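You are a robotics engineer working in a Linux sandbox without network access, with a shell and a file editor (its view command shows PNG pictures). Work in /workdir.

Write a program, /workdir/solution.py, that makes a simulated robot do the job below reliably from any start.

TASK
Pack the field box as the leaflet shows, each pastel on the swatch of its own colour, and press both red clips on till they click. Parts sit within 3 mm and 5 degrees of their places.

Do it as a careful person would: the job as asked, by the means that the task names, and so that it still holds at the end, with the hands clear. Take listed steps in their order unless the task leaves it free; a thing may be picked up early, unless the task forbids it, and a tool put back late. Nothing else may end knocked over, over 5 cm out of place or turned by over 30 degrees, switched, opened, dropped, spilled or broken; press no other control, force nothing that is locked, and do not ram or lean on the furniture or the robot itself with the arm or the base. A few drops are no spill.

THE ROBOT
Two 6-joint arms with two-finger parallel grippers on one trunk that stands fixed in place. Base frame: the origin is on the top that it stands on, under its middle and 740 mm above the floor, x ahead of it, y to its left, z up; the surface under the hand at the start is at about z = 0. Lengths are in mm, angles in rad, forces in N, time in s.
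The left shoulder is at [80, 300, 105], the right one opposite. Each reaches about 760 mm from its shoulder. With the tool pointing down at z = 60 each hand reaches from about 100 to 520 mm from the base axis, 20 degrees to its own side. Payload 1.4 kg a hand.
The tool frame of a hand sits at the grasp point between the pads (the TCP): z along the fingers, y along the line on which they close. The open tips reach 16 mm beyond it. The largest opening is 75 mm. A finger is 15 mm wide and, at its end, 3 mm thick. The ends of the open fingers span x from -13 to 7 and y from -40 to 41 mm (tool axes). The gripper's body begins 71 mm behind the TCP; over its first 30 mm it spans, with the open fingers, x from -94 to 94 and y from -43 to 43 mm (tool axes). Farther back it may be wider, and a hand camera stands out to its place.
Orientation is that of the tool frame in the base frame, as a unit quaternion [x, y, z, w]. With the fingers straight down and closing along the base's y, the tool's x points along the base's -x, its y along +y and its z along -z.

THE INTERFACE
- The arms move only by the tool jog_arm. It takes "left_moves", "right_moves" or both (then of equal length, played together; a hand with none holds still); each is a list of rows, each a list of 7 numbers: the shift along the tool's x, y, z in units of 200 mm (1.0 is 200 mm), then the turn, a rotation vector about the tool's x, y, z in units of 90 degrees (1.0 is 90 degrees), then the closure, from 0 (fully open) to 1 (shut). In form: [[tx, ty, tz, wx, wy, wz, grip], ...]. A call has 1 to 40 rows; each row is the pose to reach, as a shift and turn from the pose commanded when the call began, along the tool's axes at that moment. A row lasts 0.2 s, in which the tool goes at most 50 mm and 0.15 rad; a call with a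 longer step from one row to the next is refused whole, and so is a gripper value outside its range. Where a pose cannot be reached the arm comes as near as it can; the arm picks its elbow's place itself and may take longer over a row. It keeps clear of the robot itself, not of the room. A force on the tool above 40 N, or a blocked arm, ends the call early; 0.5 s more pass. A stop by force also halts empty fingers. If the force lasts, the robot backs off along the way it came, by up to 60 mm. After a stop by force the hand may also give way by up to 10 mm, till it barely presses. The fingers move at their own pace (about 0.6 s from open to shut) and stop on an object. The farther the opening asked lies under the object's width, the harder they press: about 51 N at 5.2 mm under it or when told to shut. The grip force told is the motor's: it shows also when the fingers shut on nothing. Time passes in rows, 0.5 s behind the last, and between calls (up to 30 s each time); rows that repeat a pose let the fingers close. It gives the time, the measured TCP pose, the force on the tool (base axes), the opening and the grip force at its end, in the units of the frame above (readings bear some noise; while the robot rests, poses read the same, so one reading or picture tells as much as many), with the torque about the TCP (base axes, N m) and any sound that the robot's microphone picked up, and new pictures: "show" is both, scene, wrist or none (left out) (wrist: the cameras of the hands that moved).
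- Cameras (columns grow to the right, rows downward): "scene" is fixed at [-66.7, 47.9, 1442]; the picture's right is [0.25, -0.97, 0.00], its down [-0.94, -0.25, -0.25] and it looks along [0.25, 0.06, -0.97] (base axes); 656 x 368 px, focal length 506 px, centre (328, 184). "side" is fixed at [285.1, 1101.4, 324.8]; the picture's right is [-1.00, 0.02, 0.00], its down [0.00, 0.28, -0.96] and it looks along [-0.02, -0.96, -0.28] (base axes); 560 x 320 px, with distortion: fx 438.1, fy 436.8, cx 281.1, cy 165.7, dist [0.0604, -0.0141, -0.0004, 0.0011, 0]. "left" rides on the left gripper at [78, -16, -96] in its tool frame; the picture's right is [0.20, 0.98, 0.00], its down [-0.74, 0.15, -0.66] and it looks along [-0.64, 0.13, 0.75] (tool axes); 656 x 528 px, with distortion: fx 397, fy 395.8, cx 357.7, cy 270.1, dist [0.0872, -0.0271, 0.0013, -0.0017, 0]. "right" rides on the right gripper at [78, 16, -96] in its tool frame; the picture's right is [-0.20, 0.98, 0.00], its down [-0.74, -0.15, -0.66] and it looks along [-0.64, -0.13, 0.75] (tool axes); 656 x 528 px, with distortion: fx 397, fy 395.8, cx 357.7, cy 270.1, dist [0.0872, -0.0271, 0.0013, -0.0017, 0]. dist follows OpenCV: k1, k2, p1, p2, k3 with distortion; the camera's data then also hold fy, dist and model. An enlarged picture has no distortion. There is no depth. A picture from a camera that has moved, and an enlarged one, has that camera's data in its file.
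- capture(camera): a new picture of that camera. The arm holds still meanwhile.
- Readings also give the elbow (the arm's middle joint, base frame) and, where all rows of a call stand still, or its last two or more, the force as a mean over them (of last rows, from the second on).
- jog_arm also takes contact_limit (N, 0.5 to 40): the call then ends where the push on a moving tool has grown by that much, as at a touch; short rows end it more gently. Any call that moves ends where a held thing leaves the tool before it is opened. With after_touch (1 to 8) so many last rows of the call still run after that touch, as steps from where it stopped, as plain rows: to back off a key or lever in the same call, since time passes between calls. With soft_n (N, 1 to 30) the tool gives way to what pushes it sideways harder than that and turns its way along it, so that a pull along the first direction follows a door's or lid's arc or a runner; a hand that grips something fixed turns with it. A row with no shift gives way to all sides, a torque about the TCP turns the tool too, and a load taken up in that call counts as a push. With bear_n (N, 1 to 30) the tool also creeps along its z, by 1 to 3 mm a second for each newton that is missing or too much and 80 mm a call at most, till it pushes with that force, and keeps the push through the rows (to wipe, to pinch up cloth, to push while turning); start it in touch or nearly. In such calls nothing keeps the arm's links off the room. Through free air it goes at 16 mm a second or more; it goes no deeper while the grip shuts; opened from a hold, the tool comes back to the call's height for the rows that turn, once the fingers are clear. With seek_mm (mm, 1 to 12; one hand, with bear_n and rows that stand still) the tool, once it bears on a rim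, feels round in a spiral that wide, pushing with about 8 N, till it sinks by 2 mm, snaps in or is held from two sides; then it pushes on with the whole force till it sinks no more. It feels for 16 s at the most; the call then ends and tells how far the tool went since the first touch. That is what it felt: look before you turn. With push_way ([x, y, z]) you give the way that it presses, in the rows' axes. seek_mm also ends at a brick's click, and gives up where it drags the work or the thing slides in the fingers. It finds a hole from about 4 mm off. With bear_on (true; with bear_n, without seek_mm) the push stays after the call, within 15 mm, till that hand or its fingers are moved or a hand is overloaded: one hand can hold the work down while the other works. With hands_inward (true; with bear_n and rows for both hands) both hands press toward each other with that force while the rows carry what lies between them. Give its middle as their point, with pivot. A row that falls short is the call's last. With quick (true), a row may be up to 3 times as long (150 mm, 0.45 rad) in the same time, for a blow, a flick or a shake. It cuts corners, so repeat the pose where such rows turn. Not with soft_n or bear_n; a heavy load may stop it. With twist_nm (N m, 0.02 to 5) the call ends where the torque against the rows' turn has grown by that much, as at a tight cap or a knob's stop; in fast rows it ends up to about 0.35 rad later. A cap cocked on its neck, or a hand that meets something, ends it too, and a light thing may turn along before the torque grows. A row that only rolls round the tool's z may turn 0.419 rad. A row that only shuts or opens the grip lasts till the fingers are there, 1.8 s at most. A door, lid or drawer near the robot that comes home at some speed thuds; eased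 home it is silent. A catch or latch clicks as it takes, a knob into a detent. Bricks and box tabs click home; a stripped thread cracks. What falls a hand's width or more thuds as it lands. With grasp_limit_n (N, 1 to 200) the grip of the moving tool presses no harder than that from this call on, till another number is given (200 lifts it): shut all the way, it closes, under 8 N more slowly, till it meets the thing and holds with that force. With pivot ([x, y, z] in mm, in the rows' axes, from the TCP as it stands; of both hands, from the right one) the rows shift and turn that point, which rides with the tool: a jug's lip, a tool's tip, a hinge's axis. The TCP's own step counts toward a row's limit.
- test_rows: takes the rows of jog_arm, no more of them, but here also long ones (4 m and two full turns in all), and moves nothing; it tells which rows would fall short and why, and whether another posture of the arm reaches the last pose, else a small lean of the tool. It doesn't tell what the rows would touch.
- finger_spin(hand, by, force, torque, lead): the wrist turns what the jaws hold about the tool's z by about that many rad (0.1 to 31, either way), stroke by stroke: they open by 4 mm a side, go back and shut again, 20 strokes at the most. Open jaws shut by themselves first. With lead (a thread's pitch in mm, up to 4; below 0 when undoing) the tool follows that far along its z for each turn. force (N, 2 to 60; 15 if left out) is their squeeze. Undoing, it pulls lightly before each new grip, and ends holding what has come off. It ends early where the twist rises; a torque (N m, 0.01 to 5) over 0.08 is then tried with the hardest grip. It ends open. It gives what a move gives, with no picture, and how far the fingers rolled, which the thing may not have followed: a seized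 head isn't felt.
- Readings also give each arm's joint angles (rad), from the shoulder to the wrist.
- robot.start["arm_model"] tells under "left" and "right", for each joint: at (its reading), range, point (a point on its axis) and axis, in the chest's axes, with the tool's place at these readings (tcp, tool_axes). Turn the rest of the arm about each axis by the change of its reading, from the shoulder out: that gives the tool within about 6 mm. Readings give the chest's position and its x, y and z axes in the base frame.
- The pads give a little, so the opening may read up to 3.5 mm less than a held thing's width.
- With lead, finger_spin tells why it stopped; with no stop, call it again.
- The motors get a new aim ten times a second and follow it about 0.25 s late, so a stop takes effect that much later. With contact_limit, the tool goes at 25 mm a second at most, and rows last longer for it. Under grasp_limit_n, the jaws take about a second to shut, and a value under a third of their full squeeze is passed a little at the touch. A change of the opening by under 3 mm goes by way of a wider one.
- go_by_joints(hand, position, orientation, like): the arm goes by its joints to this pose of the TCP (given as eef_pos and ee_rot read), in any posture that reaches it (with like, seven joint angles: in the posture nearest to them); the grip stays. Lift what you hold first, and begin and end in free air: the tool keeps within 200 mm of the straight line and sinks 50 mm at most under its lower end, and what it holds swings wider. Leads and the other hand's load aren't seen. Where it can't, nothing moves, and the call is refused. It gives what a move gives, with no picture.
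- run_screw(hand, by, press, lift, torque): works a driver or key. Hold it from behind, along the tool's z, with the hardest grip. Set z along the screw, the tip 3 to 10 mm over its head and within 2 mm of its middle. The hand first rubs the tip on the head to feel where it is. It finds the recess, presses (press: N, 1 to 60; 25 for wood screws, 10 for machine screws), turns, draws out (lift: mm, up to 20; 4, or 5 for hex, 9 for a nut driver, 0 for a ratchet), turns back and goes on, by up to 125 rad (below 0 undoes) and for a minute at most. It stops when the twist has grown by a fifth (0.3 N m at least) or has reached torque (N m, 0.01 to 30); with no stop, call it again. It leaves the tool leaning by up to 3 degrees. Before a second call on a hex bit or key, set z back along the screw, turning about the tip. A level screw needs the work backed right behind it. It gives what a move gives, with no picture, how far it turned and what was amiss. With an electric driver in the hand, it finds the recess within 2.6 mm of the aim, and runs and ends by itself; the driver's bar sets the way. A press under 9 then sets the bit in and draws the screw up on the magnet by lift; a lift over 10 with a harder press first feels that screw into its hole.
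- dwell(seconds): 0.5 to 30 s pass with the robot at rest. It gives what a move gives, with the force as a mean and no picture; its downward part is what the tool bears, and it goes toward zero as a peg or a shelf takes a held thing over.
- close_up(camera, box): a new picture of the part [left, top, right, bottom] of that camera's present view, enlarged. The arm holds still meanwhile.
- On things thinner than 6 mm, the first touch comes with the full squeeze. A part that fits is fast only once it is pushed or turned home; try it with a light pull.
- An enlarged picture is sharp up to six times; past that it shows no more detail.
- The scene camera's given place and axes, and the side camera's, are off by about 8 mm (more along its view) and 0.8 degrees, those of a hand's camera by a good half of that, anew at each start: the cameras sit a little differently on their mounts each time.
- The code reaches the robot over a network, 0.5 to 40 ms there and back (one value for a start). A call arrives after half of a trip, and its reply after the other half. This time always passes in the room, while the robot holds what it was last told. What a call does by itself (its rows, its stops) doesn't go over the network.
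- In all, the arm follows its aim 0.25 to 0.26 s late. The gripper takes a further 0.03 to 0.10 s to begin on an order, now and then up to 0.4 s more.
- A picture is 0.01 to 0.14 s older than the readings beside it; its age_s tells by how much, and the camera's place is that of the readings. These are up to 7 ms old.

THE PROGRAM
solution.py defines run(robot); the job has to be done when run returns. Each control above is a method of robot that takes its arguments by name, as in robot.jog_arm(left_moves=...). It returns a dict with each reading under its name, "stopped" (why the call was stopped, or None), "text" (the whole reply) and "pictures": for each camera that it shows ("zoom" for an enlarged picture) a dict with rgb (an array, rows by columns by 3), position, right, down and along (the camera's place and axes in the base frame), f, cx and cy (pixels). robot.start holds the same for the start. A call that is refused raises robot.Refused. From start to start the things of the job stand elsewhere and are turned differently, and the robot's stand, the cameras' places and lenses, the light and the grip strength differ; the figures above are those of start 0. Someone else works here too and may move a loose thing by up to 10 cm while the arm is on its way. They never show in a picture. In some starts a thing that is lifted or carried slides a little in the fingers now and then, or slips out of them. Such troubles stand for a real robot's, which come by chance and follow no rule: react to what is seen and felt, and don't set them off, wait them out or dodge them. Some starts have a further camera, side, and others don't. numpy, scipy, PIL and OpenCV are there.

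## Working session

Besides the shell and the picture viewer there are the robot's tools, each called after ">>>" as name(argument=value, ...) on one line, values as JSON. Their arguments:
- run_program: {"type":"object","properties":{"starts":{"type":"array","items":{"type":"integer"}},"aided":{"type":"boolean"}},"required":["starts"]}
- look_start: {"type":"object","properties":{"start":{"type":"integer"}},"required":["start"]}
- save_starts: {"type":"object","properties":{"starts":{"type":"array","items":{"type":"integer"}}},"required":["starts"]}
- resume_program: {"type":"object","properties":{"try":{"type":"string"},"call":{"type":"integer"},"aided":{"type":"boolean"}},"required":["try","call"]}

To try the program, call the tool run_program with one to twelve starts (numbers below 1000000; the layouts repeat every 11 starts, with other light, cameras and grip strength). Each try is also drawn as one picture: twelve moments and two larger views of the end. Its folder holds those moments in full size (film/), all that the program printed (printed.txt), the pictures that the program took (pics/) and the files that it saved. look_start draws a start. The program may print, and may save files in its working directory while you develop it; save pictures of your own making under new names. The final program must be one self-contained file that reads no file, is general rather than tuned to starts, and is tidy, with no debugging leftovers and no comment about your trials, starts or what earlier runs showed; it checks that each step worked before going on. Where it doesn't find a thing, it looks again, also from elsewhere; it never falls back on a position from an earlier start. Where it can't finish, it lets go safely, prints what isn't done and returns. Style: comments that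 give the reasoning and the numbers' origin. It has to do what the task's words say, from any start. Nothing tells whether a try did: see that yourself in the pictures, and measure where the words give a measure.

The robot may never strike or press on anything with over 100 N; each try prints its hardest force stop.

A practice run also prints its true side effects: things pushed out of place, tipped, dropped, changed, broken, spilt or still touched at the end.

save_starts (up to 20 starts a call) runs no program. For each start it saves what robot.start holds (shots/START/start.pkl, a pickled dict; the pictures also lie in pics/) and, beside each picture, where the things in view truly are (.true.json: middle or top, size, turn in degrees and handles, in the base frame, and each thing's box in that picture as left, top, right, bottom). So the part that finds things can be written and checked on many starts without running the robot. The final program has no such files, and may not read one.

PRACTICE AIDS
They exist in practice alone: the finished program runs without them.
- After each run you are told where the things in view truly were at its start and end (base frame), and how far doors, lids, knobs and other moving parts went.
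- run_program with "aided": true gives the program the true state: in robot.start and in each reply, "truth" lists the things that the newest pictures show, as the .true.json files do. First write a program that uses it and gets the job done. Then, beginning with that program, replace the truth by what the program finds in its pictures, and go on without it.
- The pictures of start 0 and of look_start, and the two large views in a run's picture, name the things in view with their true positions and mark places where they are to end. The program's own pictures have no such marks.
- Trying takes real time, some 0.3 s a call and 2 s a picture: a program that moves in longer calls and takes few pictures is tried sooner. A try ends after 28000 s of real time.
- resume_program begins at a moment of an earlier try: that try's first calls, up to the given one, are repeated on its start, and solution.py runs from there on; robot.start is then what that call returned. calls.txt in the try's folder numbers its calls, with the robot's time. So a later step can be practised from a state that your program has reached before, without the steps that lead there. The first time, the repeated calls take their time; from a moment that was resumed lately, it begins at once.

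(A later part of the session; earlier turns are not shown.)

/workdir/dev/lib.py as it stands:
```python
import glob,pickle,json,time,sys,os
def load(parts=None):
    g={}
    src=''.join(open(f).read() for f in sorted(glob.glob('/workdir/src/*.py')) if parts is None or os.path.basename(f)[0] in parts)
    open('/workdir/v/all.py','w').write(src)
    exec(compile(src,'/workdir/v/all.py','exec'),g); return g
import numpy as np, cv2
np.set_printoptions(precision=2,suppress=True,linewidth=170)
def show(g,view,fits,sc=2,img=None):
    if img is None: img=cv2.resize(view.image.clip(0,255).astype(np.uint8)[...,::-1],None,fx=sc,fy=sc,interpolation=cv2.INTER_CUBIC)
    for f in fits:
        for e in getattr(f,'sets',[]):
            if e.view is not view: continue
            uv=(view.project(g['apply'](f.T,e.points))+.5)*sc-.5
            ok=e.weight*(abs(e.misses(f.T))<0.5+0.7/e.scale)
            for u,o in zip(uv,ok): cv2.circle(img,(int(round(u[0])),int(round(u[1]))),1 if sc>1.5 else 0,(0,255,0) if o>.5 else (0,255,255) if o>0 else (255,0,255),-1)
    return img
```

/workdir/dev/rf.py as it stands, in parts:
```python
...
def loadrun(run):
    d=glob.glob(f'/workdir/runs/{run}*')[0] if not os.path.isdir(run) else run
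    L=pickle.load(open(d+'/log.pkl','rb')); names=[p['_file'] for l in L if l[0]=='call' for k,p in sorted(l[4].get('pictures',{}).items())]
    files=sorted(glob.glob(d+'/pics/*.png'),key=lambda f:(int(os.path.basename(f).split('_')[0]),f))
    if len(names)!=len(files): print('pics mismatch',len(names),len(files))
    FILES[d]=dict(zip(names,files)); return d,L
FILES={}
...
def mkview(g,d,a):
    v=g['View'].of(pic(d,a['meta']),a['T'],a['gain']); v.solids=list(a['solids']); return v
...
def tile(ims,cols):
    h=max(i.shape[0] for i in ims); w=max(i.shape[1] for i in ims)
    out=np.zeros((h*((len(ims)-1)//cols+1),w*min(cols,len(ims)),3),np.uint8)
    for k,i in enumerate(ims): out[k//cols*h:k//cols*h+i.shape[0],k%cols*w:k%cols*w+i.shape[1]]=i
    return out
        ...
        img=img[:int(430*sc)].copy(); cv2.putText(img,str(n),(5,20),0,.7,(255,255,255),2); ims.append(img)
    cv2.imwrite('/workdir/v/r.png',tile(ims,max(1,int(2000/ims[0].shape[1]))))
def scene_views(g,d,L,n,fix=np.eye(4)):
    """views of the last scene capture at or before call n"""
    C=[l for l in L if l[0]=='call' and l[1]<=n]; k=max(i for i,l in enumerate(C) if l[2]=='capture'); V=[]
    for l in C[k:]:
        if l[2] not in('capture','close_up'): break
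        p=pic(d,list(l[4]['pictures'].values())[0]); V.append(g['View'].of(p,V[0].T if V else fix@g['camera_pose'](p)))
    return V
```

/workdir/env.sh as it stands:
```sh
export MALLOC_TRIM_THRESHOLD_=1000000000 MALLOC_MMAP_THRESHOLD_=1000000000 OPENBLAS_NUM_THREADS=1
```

```bash
cd /workdir/dev && . ../env.sh && cut -c1-150 ../runs/040_start105/trace.txt | grep -v "rest<"; cat > wp.py <<'EOF'
"""wp.py run [from to] [scale]: wrist pictures tiled"""
from rf import *
d,L=loadrun(sys.argv[1]); a,b=map(int,sys.argv[2:4]) if len(sys.argv)>3 else (1,9999); sc=float(sys.argv[4]) if len(sys.argv)>4 else .5; ims=[]
for k,f in FILES[d].items():
    if a<=int(k.split('_')[0])<=b and k[-4:] in('left','ight'):
        i=cv2.resize(cv2.imread(f)[:440],None,fx=sc,fy=sc); cv2.putText(i,k,(5,20),0,.6,(255,255,255),2); ims.append(i)
cv2.imwrite('/workdir/v/r.png',tile(ims,int(2000/ims[0].shape[1])))
EOF
python3 wp.py 040_start105
```

```text
[7] survey box [307.5 206.5   8.6] -88.6 missing []
[8] CHOOSE clip 2 right at [ 317. -168.    6.] side 90 slant 0 cost 0.0 open 64 room 25.7
[9] r approach<pick n26 at [ 318. -167.  103.] err (-0.2 0.5 -0.1 | 0.0 0.0 0.1) F [ 0.  0. -1.] w64.3 t988
[9]   fit fit_within<sight sup 0.93 n223 d (4.0 2.8 -1.8 | 0.8 -0.3 0.8) t0.0
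[10] r close_in<pick n10 at [ 314. -171.   61.] err (-0.6 -0.5 -0.5 | -0.1 -0.1 -0.1) F [-0.  0.  1.] w64.3 t991
[10]   fit fit_within<sight sup 0.92 n214 d (0.2 -0.8 -0.4 | 0.4 -0.3 0.0) t0.0
[11] r close_in<pick n11 at [ 316. -169.   43.] err (1.7 0.1 0.5 | 0.1 -0.2 -0.2) F [-0.  1.  0.] w64.3 t994
[13] r grip 45 at [ 316. -169.   44.] w49.0 f42
[14] r insist<work n22 at [ 315. -170.   68.] err (-0.9 -1.0 -2.0 | -0.3 0.2 0.2) F [-1.  0.  0.] w49.0 t1001
[14] DROP clip 2 [ 316. -169.   70.] 45
[16] r grip None at [ 315. -169.   69.] w75.2 f0
[17] r rise<insist n3 at [ 316. -169.  115.] err (-0.1 0.1 0.1 | 0.1 0.1 0.0) F [-0.  1. -1.] w75.2 t1004
[23] survey box [307.5 206.5   8.7] -88.6 missing []
[24] r see_roll<turn_upright n25 at [ 321. -201.  103.] err (0.0 1.7 0.4 | 0.5 -0.1 0.0) F [ 1. -0.  2.] w75.2 t1020
[25] r see_roll<turn_upright n18 at [ 321. -203.  103.] err (-0.5 0.1 0.2 | 0.0 0.0 0.0) F [ 1.  0. -0.] w75.2 t1026
[25]     88 74 71 25 24 24 27 24 24 70 70 85 64 59 60 51 25 28 38 36 39 60 94 94
[25]     90 81 13 56 51 25 23 18 21 22 59 59 90 55 49 47 21 29 29 37 33 29 71 90
[25] ROLL clip 2 177 [ 315. -209.   30.] -179
[28] CHOOSE clip 2 left at [ 315. -209.   30.] side 0 slant 90 cost 4.0 open 20 room 50.9
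[32] l approach<pick n52 at [ 364. -192.  110.] err (0.6 0.9 -3.7 | 0.4 -0.0 0.1) F [-0. -0. -1.] w20.2 t1057
[32]   fit fit_within<sight sup 0.90 n199 d (-2.9 0.8 -8.0 | 3.8 0.9 0.2) t0.0
[33] l close_in<pick n12 at [ 367. -176.   32.] err (0.8 -0.6 1.6 | -0.3 -0.0 0.1) F [-0. -0.  1.] w20.2 t1060
[33]   fit fit_within<sight sup 0.99 n143 d (-0.3 0.1 -0.4 | 0.3 0.0 0.1) t0.0
[34] l close_in<pick n12 at [ 367. -194.   28.] err (0.4 -0.9 5.2 | -0.6 -0.3 -0.1) F [-1.  0.  0.] w20.2 t1063
[36] l grip 45 at [ 367. -194.   28.] w2.8 f54
[39] l set_down<turn_upright n52 at [258. -84. 109.] err (-0.8 1.8 -5.1 | 0.9 0.4 0.1) F [-0.  2. -1.] w2.8 t1079
[39]   fit fit_within<see_load sup 0.98 n56 d (-0.1 -1.2 -0.1 | -0.1 0.2 0.2) t0.0
[40] l set_down<turn_upright n9 at [257. -89.  39.] err (-0.3 -4.6 7.6 | -1.1 -0.5 -0.2) F [0. 0. 1.] w2.8 t1082
[42] l grip None at [257. -88.  38.] w11.8 f0
[43] l let_go<set_down n7 at [229. -72.  48.] err (-0.0 -3.0 2.8 | -0.7 0.1 -0.3) F [ 0. -1. -2.] w11.8 t1085
[44] l rise<let_go n4 at [229. -69. 113.] err (-0.4 -0.3 -0.4 | 0.1 -0.1 -0.1) F [ 1.  2. -0.] w11.8 t1087
[46] l see_roll<turn_upright n34 at [295. -51. 102.] err (-0.2 -1.1 -0.8 | -0.1 -0.1 -0.1) F [ 1. -0. -0.] w74.7 t1097
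[47] l see_roll<turn_upright n22 at [296. -51. 105.] err (0.7 -0.6 2.3 | -0.4 -0.2 -0.1) F [-1.  2. -0.] w74.7 t1103
[47]     73 74 46 35 53 40 41 38 56 55 97 97 75 67 41 27 41 26 36 40 71 70 67 77
[47]     70 37 45 38 38 29 44 46 55 63 91 92 91 30 30 31 30 30 34 55 56 60 78 75
[47] ROLL clip 2 0 [290. -48.   9.] -121
[47] RIGHTED
[48] CHOOSE clip 1 left at [232. 600.   3.] side 90 slant 0 cost 0.0 open 64 room 52.7
[50] l approach<pick n34 at [229. 600. 103.] err (-0.7 0.8 -0.1 | 0.2 0.2 0.0) F [ 0.  0. -0.] w63.5 t1112
[50]   fit fit_within<sight sup 0.82 n221 d (-1.4 1.4 2.4 | 0.6 -0.1 -0.7) t0.1
[51] l close_in<pick n10 at [229. 599.  61.] err (0.7 -0.8 -1.4 | -0.2 0.0 0.1) F [-1.  0.  0.] w63.5 t1114
[51]   fit fit_within<sight sup 0.88 n213 d (0.5 -0.3 -0.2 | -0.1 -0.2 -0.0) t0.0
[52] l close_in<pick n11 at [229. 600.  44.] err (0.1 0.1 0.0 | 0.0 0.0 -0.0) F [-0.  1. -0.] w63.5 t1117
[54] l grip 45 at [229. 600.  44.] w49.0 f41
[56] l insist<work n27 at [208. 518.  78.] err (-0.9 -1.7 -1.5 | -0.3 0.2 0.1) F [0. 0. 1.] w49.0 t1126
[56] DROP clip 1 [209. 520.  80.] -45
[58] l grip None at [208. 518.  79.] w75.0 f0
[59] l rise<insist n2 at [209. 521. 103.] err (0.2 1.0 1.3 | 0.3 -0.1 -0.0) F [ 0. -0.  1.] w75.0 t1128
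[65] survey box [307.4 206.5   8.8] -88.6 missing []
[66] l see_roll<turn_upright n26 at [215. 533. 103.] err (0.3 1.2 -0.0 | 0.1 -0.2 0.1) F [ 0. -0.  0.] w75.0 t1147
[67] l see_roll<turn_upright n17 at [215. 533. 102.] err (0.3 1.2 -0.3 | 0.3 -0.1 -0.2) F [-0. -0. -0.] w75.0 t1152
[67]     14 16  2  2  4  5  0 15 17 20 20 32 13 10  6 12 24 24 13 13 26 28 19 33
[67]     23 22  7 10 12  9 12 14 14  8 12 19 14 29 14 23 21 14 15 79 19 18 25 24
[67] ROLL clip 1 0 [215. 532.   4.] -25
[67] RIGHTED
```

View /workdir/v/r.png

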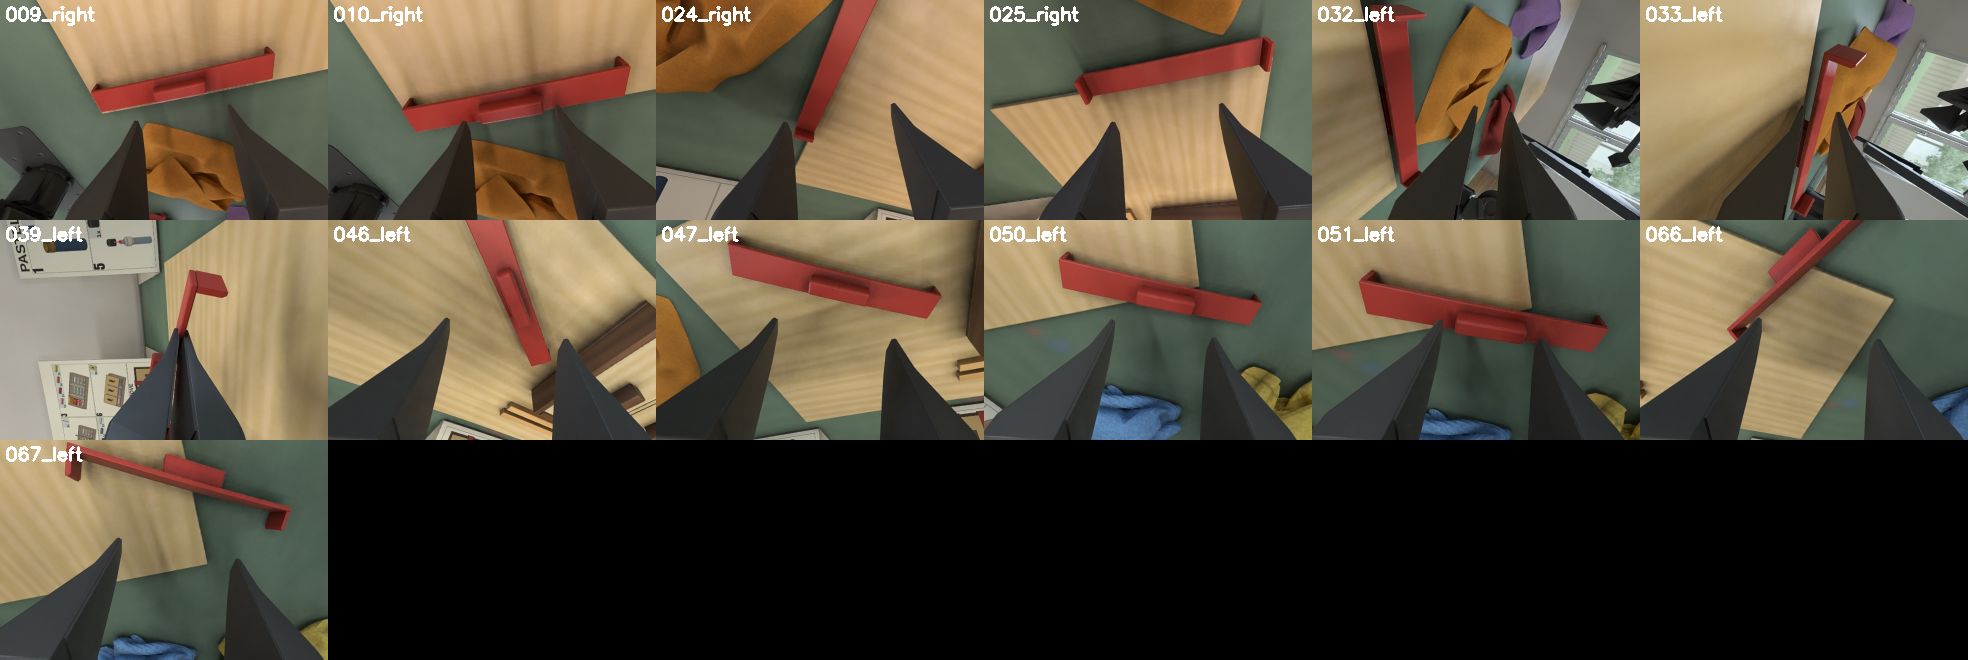

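```bash
cd /workdir/dev && . ../env.sh && cat > t104.py <<'EOF'
from rf import *
g=load('abcde'); ims=[]
d,L=loadrun('040_start105')
for l in L:
    if l[0]=='survey': print(l[1],[(n,T[:3,3].round(),round(g['heading'](T))) for n,T,p in l[2]['parts'] if not p])
S=[l for l in L if l[0]=='survey'][-1]
for s in [l for l in L if l[0]=='survey'][1:]:
    P=g['Plan'](scene_views(g,d,L,s[1],s[2]['fix']),(-20,-440),(740,840)); im=np.rot90(P.image.clip(0,255).astype(np.uint8)[...,::-1]).copy()
    m=np.rot90((g['likeness'](P.image,g['CLIP_RED'])*255).astype(np.uint8)); ims+=[im[100:],cv2.cvtColor(m.copy(),cv2.COLOR_GRAY2BGR)[100:]]
for l in L:
    if l[0]=='fit' and l[1] in(24,67) and (not ims or l[1]!=globals().get('last')):
        last=l[1]; v=mkview(g,d,l[3]); ims+=[np.hstack([v.raw[...,::-1][:400,80:590],cv2.cvtColor((g['likeness'](v.image,g['CLIP_RED'])*255).astype(np.uint8),cv2.COLOR_GRAY2BGR)[:400,80:590]])]
cv2.imwrite('/workdir/v/r.png',cv2.resize(tile(ims,2),None,fx=.8,fy=.8))
EOF
python3 t104.py
```

```text
7 [('clip 1', array([232., 600.,   4.]), -24), ('clip 2', array([ 317., -168.,    6.]), -179)]
23 [('clip 1', array([232., 600.,   3.]), -24), ('clip 2', array([ 321., -202.,    4.]), 2)]
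65 [('clip 1', array([215., 532.,   4.]), -25), ('clip 2', array([291., -46.,   7.]), -121)]
```

View /workdir/v/r.png

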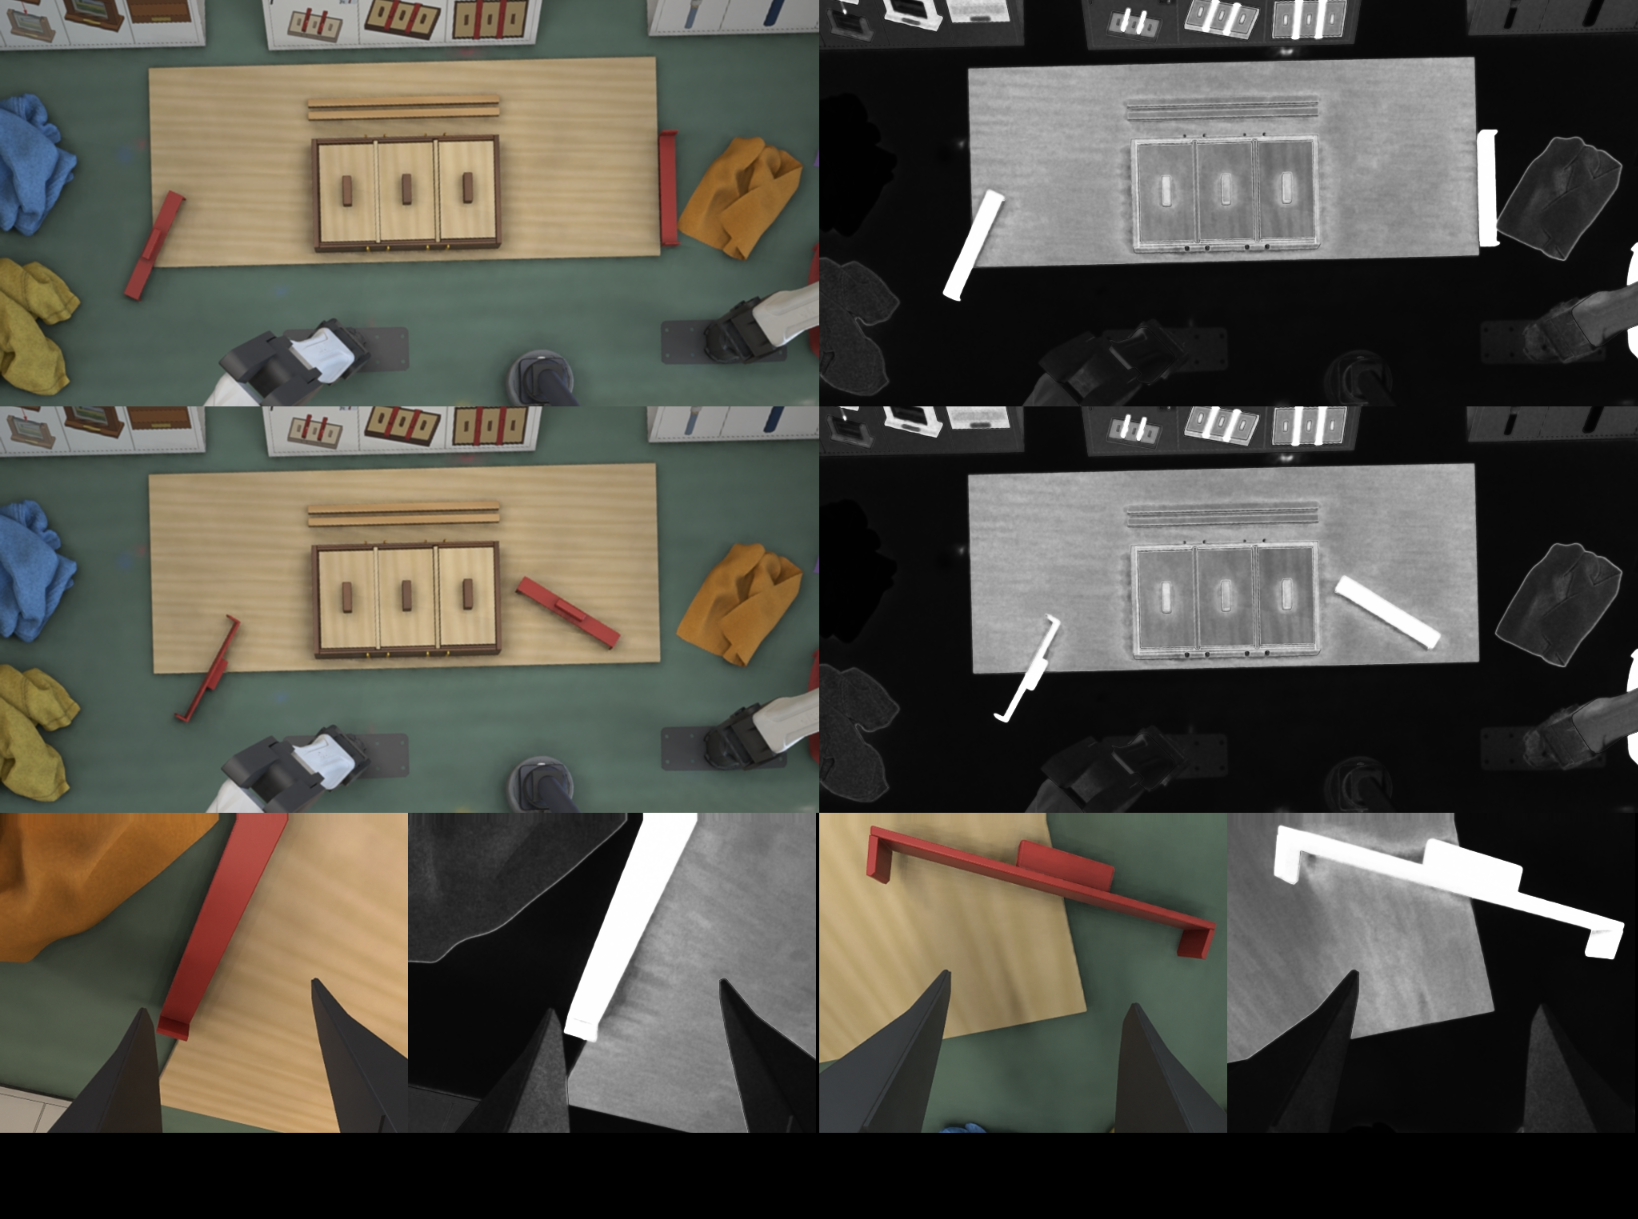

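```bash
cd /workdir; ls; ls dev | head -150; wc -l src/*; cat build.sh; diff -rq src dev/src_038
```

```text
__pycache__
build.sh
dev
env.sh
mont.py
pics
runs
shots
solution.py
src
start0
v
ba.py
cal.pkl
e1.py
e2.py
e3.py
e4.py
e5.py
e81.py
e82.py
e88.py
e90.py
e93.py
e94.py
ed.py
final_039.py
fit0.py
hook.py
k0.py
kin.py
lib.py
mk.py
mv.py
ov.sh
p1.py
p2.py
p3.py
p4.py
replay.py
rf.py
rr.py
rs.py
solution_019.py
src_026
src_030
src_032
src_034
src_035
src_038
t1.py
t10.py
t100.py
t101.py
t102.pkl
t102.py
t103.py
t104.py
t11.py
t12.py
t13.py
t14.py
t15.py
t16.py
t17.py
t18.py
t19.py
t2.py
t20.py
t21.py
t22.py
t23.py
t24.py
t25.py
t26.py
t27.py
t28.py
t29.py
t3.py
t30.py
t31.py
t32.py
t33.py
t34.py
t35.py
t36.py
t37.py
t38.py
t39.py
t4.py
t40.py
t41.py
t42.py
t43.py
t44.py
t45.py
t46.py
t47.py
t48.py
t49.py
t5.py
t50.py
t51.py
t52.py
t53.py
t54.py
t55.py
t6.py
t60.py
t61.py
t62.py
t63.py
t64.py
t65.py
t66.py
t67.py
t68.py
t7.py
t70.py
t71.py
t72.py
t73.py
t74.py
t75.py
t76.py
t77.py
t78.py
t79.py
t8.py
t80.py
t81.py
t83.py
t84.py
t85.py
t86.py
t87.py
t89.py
t9.py
t91.py
t92.py
t95.py
t96.py
t97.py
t98.py
t99.py
topple.py
tr.sh
v_a.txt
v_b.txt
vis0.py
wp.py
x1.py
x2.py
zoom.py
    91 src/a_geom.py
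   171 src/b_kit.py
   253 src/c_fit.py
   327 src/d_find.py
   312 src/e_arm.py
   184 src/f_plan.py
   171 src/g_job.py
   530 src/h_work.py
  2039 total
#!/bin/bash
# build.sh [python line]  -> dev build ; build.sh final -> clean build
cd /workdir
if [ "$1" = final ]; then cat src/*.py > solution.py; else (cat src/*.py dev/hook.py; echo "$1") > solution.py; fi
python3 -m py_compile solution.py && wc -l solution.py
Files src/b_kit.py and dev/src_038/b_kit.py differ
Files src/e_arm.py and dev/src_038/e_arm.py differ
Files src/f_plan.py and dev/src_038/f_plan.py differ
Files src/h_work.py and dev/src_038/h_work.py differ
```

```bash
cd /workdir; diff -ru dev/src_038 src
```

```text
diff -ru dev/src_038/b_kit.py src/b_kit.py
--- dev/src_038/b_kit.py	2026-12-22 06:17:18.327844399 +0000
+++ src/b_kit.py	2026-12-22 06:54:45.204813855 +0000
@@ -124,6 +124,12 @@
     return np.array([list(itertools.product(*zip(b[:3], b[3:6]))) for b in blocks])
 
 
+def rolled(blocks, angle):
+    """The pose of a part that lies rolled over by so many degrees, in its frame when upright."""
+    points = apply(turn(x=angle), corners(blocks))
+    return pose((0, -points[..., 1].mean(), -points[..., 2].min())) @ turn(x=angle)
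+
+
 def block_gap(points, T, blocks):
     """Distance from the points to the nearest of these blocks; negative inside."""
     p = apply(inv(T), points)[:, None]
diff -ru dev/src_038/e_arm.py src/e_arm.py
--- dev/src_038/e_arm.py	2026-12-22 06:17:18.327900479 +0000
+++ src/e_arm.py	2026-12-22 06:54:45.222260118 +0000
@@ -104,9 +104,9 @@
         return forward(self.base, (self.read if read is None else read) + self.offsets)
 
     def body(self, q, opening):
-        """Points on the hand, and on the wrist's motor, which stands out and does not roll."""
-        return np.vstack([apply(self.tool(q), hand_points(opening)),
-                          apply(self.tool(np.r_[q[:5], 0]), grid([-145, -110], [-35, 0, 35], [-110, -175]))])
+        """Points on the hand, and on the wrist with its motor, which stands out and does not roll."""
+        wrist = np.vstack([grid([-145, -110], [-35, 0, 35], [-110, -175]), grid([-75, -15], [-35, 35], [-160, -220])])
+        return np.vstack([apply(self.tool(q), hand_points(opening)), apply(self.tool(np.r_[q[:5], 0]), wrist)])
 
     def view(self):
         """The picture that came with the last reply."""
@@ -185,7 +185,7 @@
 
     def holding(self):
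         """Whether the part is between the fingers; the pads give by up to 3.5 mm."""
-        return self.opening > self.width - 4.5
+        return self.opening > max(self.width - 4.5, 0.8)
 
     def drive(self, path, look=False):
         """Go through these readings."""
diff -ru dev/src_038/f_plan.py src/f_plan.py
--- dev/src_038/f_plan.py	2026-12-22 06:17:18.327929636 +0000
+++ src/f_plan.py	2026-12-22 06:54:45.218041766 +0000
@@ -6,18 +6,44 @@
 
 class Grasp:
     """A way to take a part. `held` is the part's pose in the tool frame once the pads have
-    squared it up; `reach` is the tool's pose in the part's frame just before they close."""
+    squared it up; `reach` is the tool's pose in the part's frame just before they close, and
+    `above` where it comes from, with the fingertips 7 mm clear of the part."""
 
     def __init__(self, part, side, along, pitch, lean, twist, play):
         self.side, self.width = side, 2 * part.hold[3 if side % 180 else 4]
         middle = pose((0, 0, part.tip + 8)) @ turn(z=side) @ DOWN @ pose((along, 0, 0))
         hand = turn(y=pitch) @ pose(-TIP)
         self.held, self.reach = inv(middle @ hand), middle @ turn(x=lean, z=twist) @ hand
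+        self.above = pose((0, 0, part.hold[5] - part.tip + 7)) @ self.reach
         self.opening = min(self.width + 2 * play + 0.3 * (abs(lean) + abs(twist)), 75)
         self.cost = ((pitch / 12) ** 2 + (abs(lean) + abs(twist)) / 3 + 5 * (side % 180 != part.side)
                      + abs(along - part.along[0]) / 5 + 1.5 * (play < 7))
 
 
+class Pinch:
+    """A grasp for a clip that lies rolled over: on the upper edge of its bar, beside the handle."""
+
+    def __init__(self, side, along, lean):
+        middle = pose((along, 7, 18)) @ turn(x=-90) @ turn(z=side) @ DOWN
+        self.held, self.reach = inv(middle @ pose(-TIP)), middle @ turn(x=lean) @ pose(-TIP)
+        self.above = self.reach @ pose((0, 0, -20))
+        self.side, self.width, self.opening, self.cost = side, 4, 20, abs(lean) / 6
+
+
+PINCHES = sorted((Pinch(*o) for o in grid([0, 180], [-48, 48], np.arange(-36, 37, 12))), key=lambda g: g.cost)
+
+
+def toppled(part):
+    return part.kind == 'clip' and slant(part.T) > 45
+
+
+def putting(arm):
+    """The tool's pose in the frame of a place where it sets its load down. A pinched clip would
+    need a level hand, which is too thick for that. So it is left tipped by 22 degrees and falls
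+    onto its legs: with its weight 20 mm up on a base of 24, it does so from up to 31."""
+    return rolled(arm.part.blocks, 22 * (abs(arm.held[1, 2]) > 0.7)) @ inv(arm.held)
+
+
 def grasps(part):
     """All ways to take a part, the plainest first. Only a pastel is light and short enough to
     be taken at a slant or askew."""
@@ -106,7 +132,7 @@
     def options(self, part, arms):
         """Each arm and grasp that can lift a part, cheapest first, worked out as they are asked for."""
         queue, order, onward = [], itertools.count(), {}
-        for grasp in self.grasps[part.kind]:
+        for grasp in PINCHES if toppled(part) else self.grasps[part.kind]:
             while queue and queue[0][0] <= grasp.cost:
                 yield heapq.heappop(queue)[2:]
             for arm in arms:
@@ -129,7 +155,7 @@
     def free_spot(self, arm, arms):
         """A pose on bare, even ground where this arm can set its part down and either arm can
         take it up for packing; failing that, where the part came from."""
-        part, area = arm.part, footprint(arm.part.blocks, 7)
+        part, area, hand = arm.part, footprint(arm.part.blocks, 7), putting(arm)
         takers = [(g.cost + self.seating(a, part, g.held, g.width)[0] / 3, a, g)
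                   for g in self.grasps[part.kind][:30] for a in arms]
         takers = sorted(takers, key=lambda t: t[0])[:6]
@@ -147,7 +173,7 @@
             cost = rank / 300 + crowding(self.room(apply(T, area) + [0, 0, 12], part) - 3)
             if cost < best[0]:
                 ways = T, T @ turn(z=180)
-                costs = [self.hand_cost(arm, W @ inv(arm.held), arm.width + 12, part) for W in ways]
+                costs = [self.hand_cost(arm, W @ hand, arm.width + 12, part) for W in ways]
                 cost, T = cost + min(costs), ways[np.argmin(costs)]
             if cost < best[0]:
                 cost += min([2 * REGRIP] + [more - takers[0][0] + self.hand_cost(taker, T @ g.reach, g.opening, part)
diff -ru dev/src_038/h_work.py src/h_work.py
--- dev/src_038/h_work.py	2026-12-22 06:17:18.329278464 +0000
+++ src/h_work.py	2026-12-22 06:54:45.237640578 +0000
@@ -76,15 +76,20 @@
                     best = fit.support - 0.2 * odd, fit.T
         return best[1]
 
+    def watcher(self, place):
+        """Ready the arm that looks at a place most easily."""
+        arm = min(self.arms, key=lambda a: abs(np.linalg.norm(place - a.base[:2]) - 350) - 40 * a.side)
+        self.make_way(arm)
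+        arm.open_to(75)
+        return arm
+
     def hunt(self, part):
         """Look for a part that the scene camera does not show with the hands' cameras, first
         where it was lost. Each look takes in some 300 by 200 mm."""
         start = self.box[:2, 3] if part.last is None else part.last
         places = grid([110, 290, 470], np.arange(-340, 641, 196))
         for place in [start, *sorted(places, key=lambda p: np.linalg.norm(p - start))]:
-            arm = min(self.arms, key=lambda a: abs(np.linalg.norm(place - a.base[:2]) - 350) - 40 * a.side)
-            self.make_way(arm)
-            arm.open_to(75)
+            arm = self.watcher(place)
             out = place - arm.base[:2]
             T = pose((*(arm.base[:2] + unit(out) * np.linalg.norm(out).clip(200, 450)), 130))
             arm.travel(self.lookout(arm, T, np.degrees(np.arctan2(out[1], out[0])) + np.array([0, 45, -45])), look=True)
@@ -104,10 +109,14 @@
                 view.hide(guess @ inv(part.T) @ T, corners(blocks))
         if view.sees(apply(guess, top_points(part))).mean() < 0.35:
             return None
-        fit = fit_blocks([view], part.blocks, guess, spread(doubt, doubt, 2, 1.5, 1.5, 1.5))
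+        up = abs(guess[2, :3]).argmax()
+
+        def fit_within(aside, height, tilt, yaw):
+            slack = spread(*np.roll([height, aside, aside], up), *np.roll([yaw, tilt, tilt], up))
+            return fit_blocks([view], part.blocks, guess, slack, normal=up)
+        fit = fit_within(doubt, 2, 1.5, 1.5)
         if fit.support < 0.6:
-            tilt = 0.75 * doubt
-            wider = fit_blocks([view], part.blocks, guess, spread(2.5 * doubt, 2.5 * doubt, doubt, tilt, tilt, 3.75))
+            wider = fit_within(2.5 * doubt, doubt, 0.75 * doubt, 3.75)
             fit = max(fit, wider, key=lambda f: f.support - 0.1 * (f is wider))
         if fit.support > 0.45:
             return fit.T
@@ -139,14 +148,13 @@
 
     def close_in(self, arm, part, grasp, T):
         """Look again from just above the part, and bring the fingers round it."""
-        rise = pose((0, 0, part.hold[5] - part.tip + 7))
         for _ in range(3):
-            arm.travel(arm.near(rise @ T @ grasp.reach), look=True)
+            arm.travel(arm.near(T @ grasp.above), look=True)
             before, T = T, self.sight(arm, part, T, 2.5)
             T = before if T is None else T
             if np.linalg.norm(gap(before, T)[:3]) < 5:
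                 break
-        above = arm.near(rise @ T @ grasp.reach)
+        above = arm.near(T @ grasp.above)
         arm.go([above] + arm.line(T @ grasp.reach, 10, above), settle=True)
         if arm.lag()[2] > 7:
             raise Setback(f'a finger has met something by the {part.name}')
@@ -183,10 +191,10 @@
         2 degrees from how it was taken. That it has slid farther is believed only if the picture
         shows it clearly, which a dark pastel between dark fingers seldom does."""
         blocks, tool = arm.part.blocks, arm.tool()
-        across = abs(arm.held[1, :2]) > 0.7
+        across = abs(arm.held[1, :3]) > 0.7
 
         def fit_within(slack, swing=0, drop=0):
-            doubt = spread(*np.where(across, 0.5, slack), slack, *np.where(across, slack, 1), 1)
+            doubt = spread(*np.where(across, 0.5, slack), *np.where(across, slack, 1))
             guess = tool @ pose((0, 0, drop)) @ turn(y=swing) @ arm.taken
             return fit_blocks([view], blocks, guess, doubt, normal=across.argmax())
         fit = fit_within(2)
@@ -231,18 +239,20 @@
         arm.open_to(arm.width + 8)
         arm.grip()
         arm.part = None
+        if slant(arm.tool() @ DOWN) > 55:       # the lower finger may be under the part
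+            arm.go(arm.line(arm.tool(arm.aim) @ pose((0, 0, -35)), 6))
         arm.rise()
 
     def set_down(self, arm):
         part = arm.part
         self.make_way(arm)
         T = self.free_spot(arm, self.arms)
-        arm.travel(arm.lifted(arm.near(T @ inv(arm.held))), look=True)
+        arm.travel(arm.lifted(arm.near(T @ putting(arm))), look=True)
         try:
             self.see_load(arm, arm.view())
         except Setback:
             pass        # the arm is soft enough to set it down however it hangs
-        path = arm.line(pose((0, 0, -4)) @ T @ inv(arm.held), 12)
+        path = arm.line(pose((0, 0, -4)) @ T @ putting(arm), 12)
         arm.drive(path + path[-1:] * 2)
         part.T = T
         part.regrips += 1
@@ -372,10 +382,36 @@
         if part.T is None and not self.holder(part):
             self.hunt(part)
 
+    def see_roll(self, part):
+        """Find how far a clip is rolled over. One outline fits several rolls, so look twice."""
+        ground = pose((0, 0, apply(part.T, corners(CLIP))[..., 2].min()))
+        T, looks = levelled(part.T @ pose((0, 0, 18)), ground), []
+        arm, rolls = self.watcher(T[:2, 3]), np.arange(-165, 181, 15)
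+        for angles in ([35, -35, 145, -145], [90, -90]):
+            arm.travel(self.lookout(arm, T, angles), look=True)
+            view = arm.view()
+            looks.append([fit_blocks([view], CLIP, T @ rolled(CLIP, roll), spread(5, 5, 5, 3, 3, 3),
+                                     normal=1 + (abs(abs(roll) - 90) > 45)) for roll in rolls])
+        scores = np.mean([[fit.support for fit in fits] for fits in looks], 0) + 0.04 * (rolls == 0)
+        T = looks[-1][scores.argmax()].T
+        if scores.max() > 0.5:
+            part.T = T if T[2, 1] > 0 else T @ turn(z=180)      # its +y edge is the upper one
+
+    def turn_upright(self, part):
+        """A clip that has slipped from the fingers or been missed may lie on its side or back."""
+        for _ in range(3):
+            self.see_roll(part)
+            if not toppled(part):
+                return
+            self.set_down(self.pick(part))
+        raise Setback(f'the {part.name} does not stay on its legs')
+
     def pack(self, part):
         """Pack a part, by way of a free spot where it must change hands or grips."""
         for _ in range(3):
             self.locate(part)
+            if part.kind == 'clip' and self.setbacks and not self.holder(part):
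+                self.turn_upright(part)
             arm = self.holder(part) or self.pick(part)
             self.make_way(arm)
             cost, seat = self.seating(arm, part, arm.held, arm.width)
```

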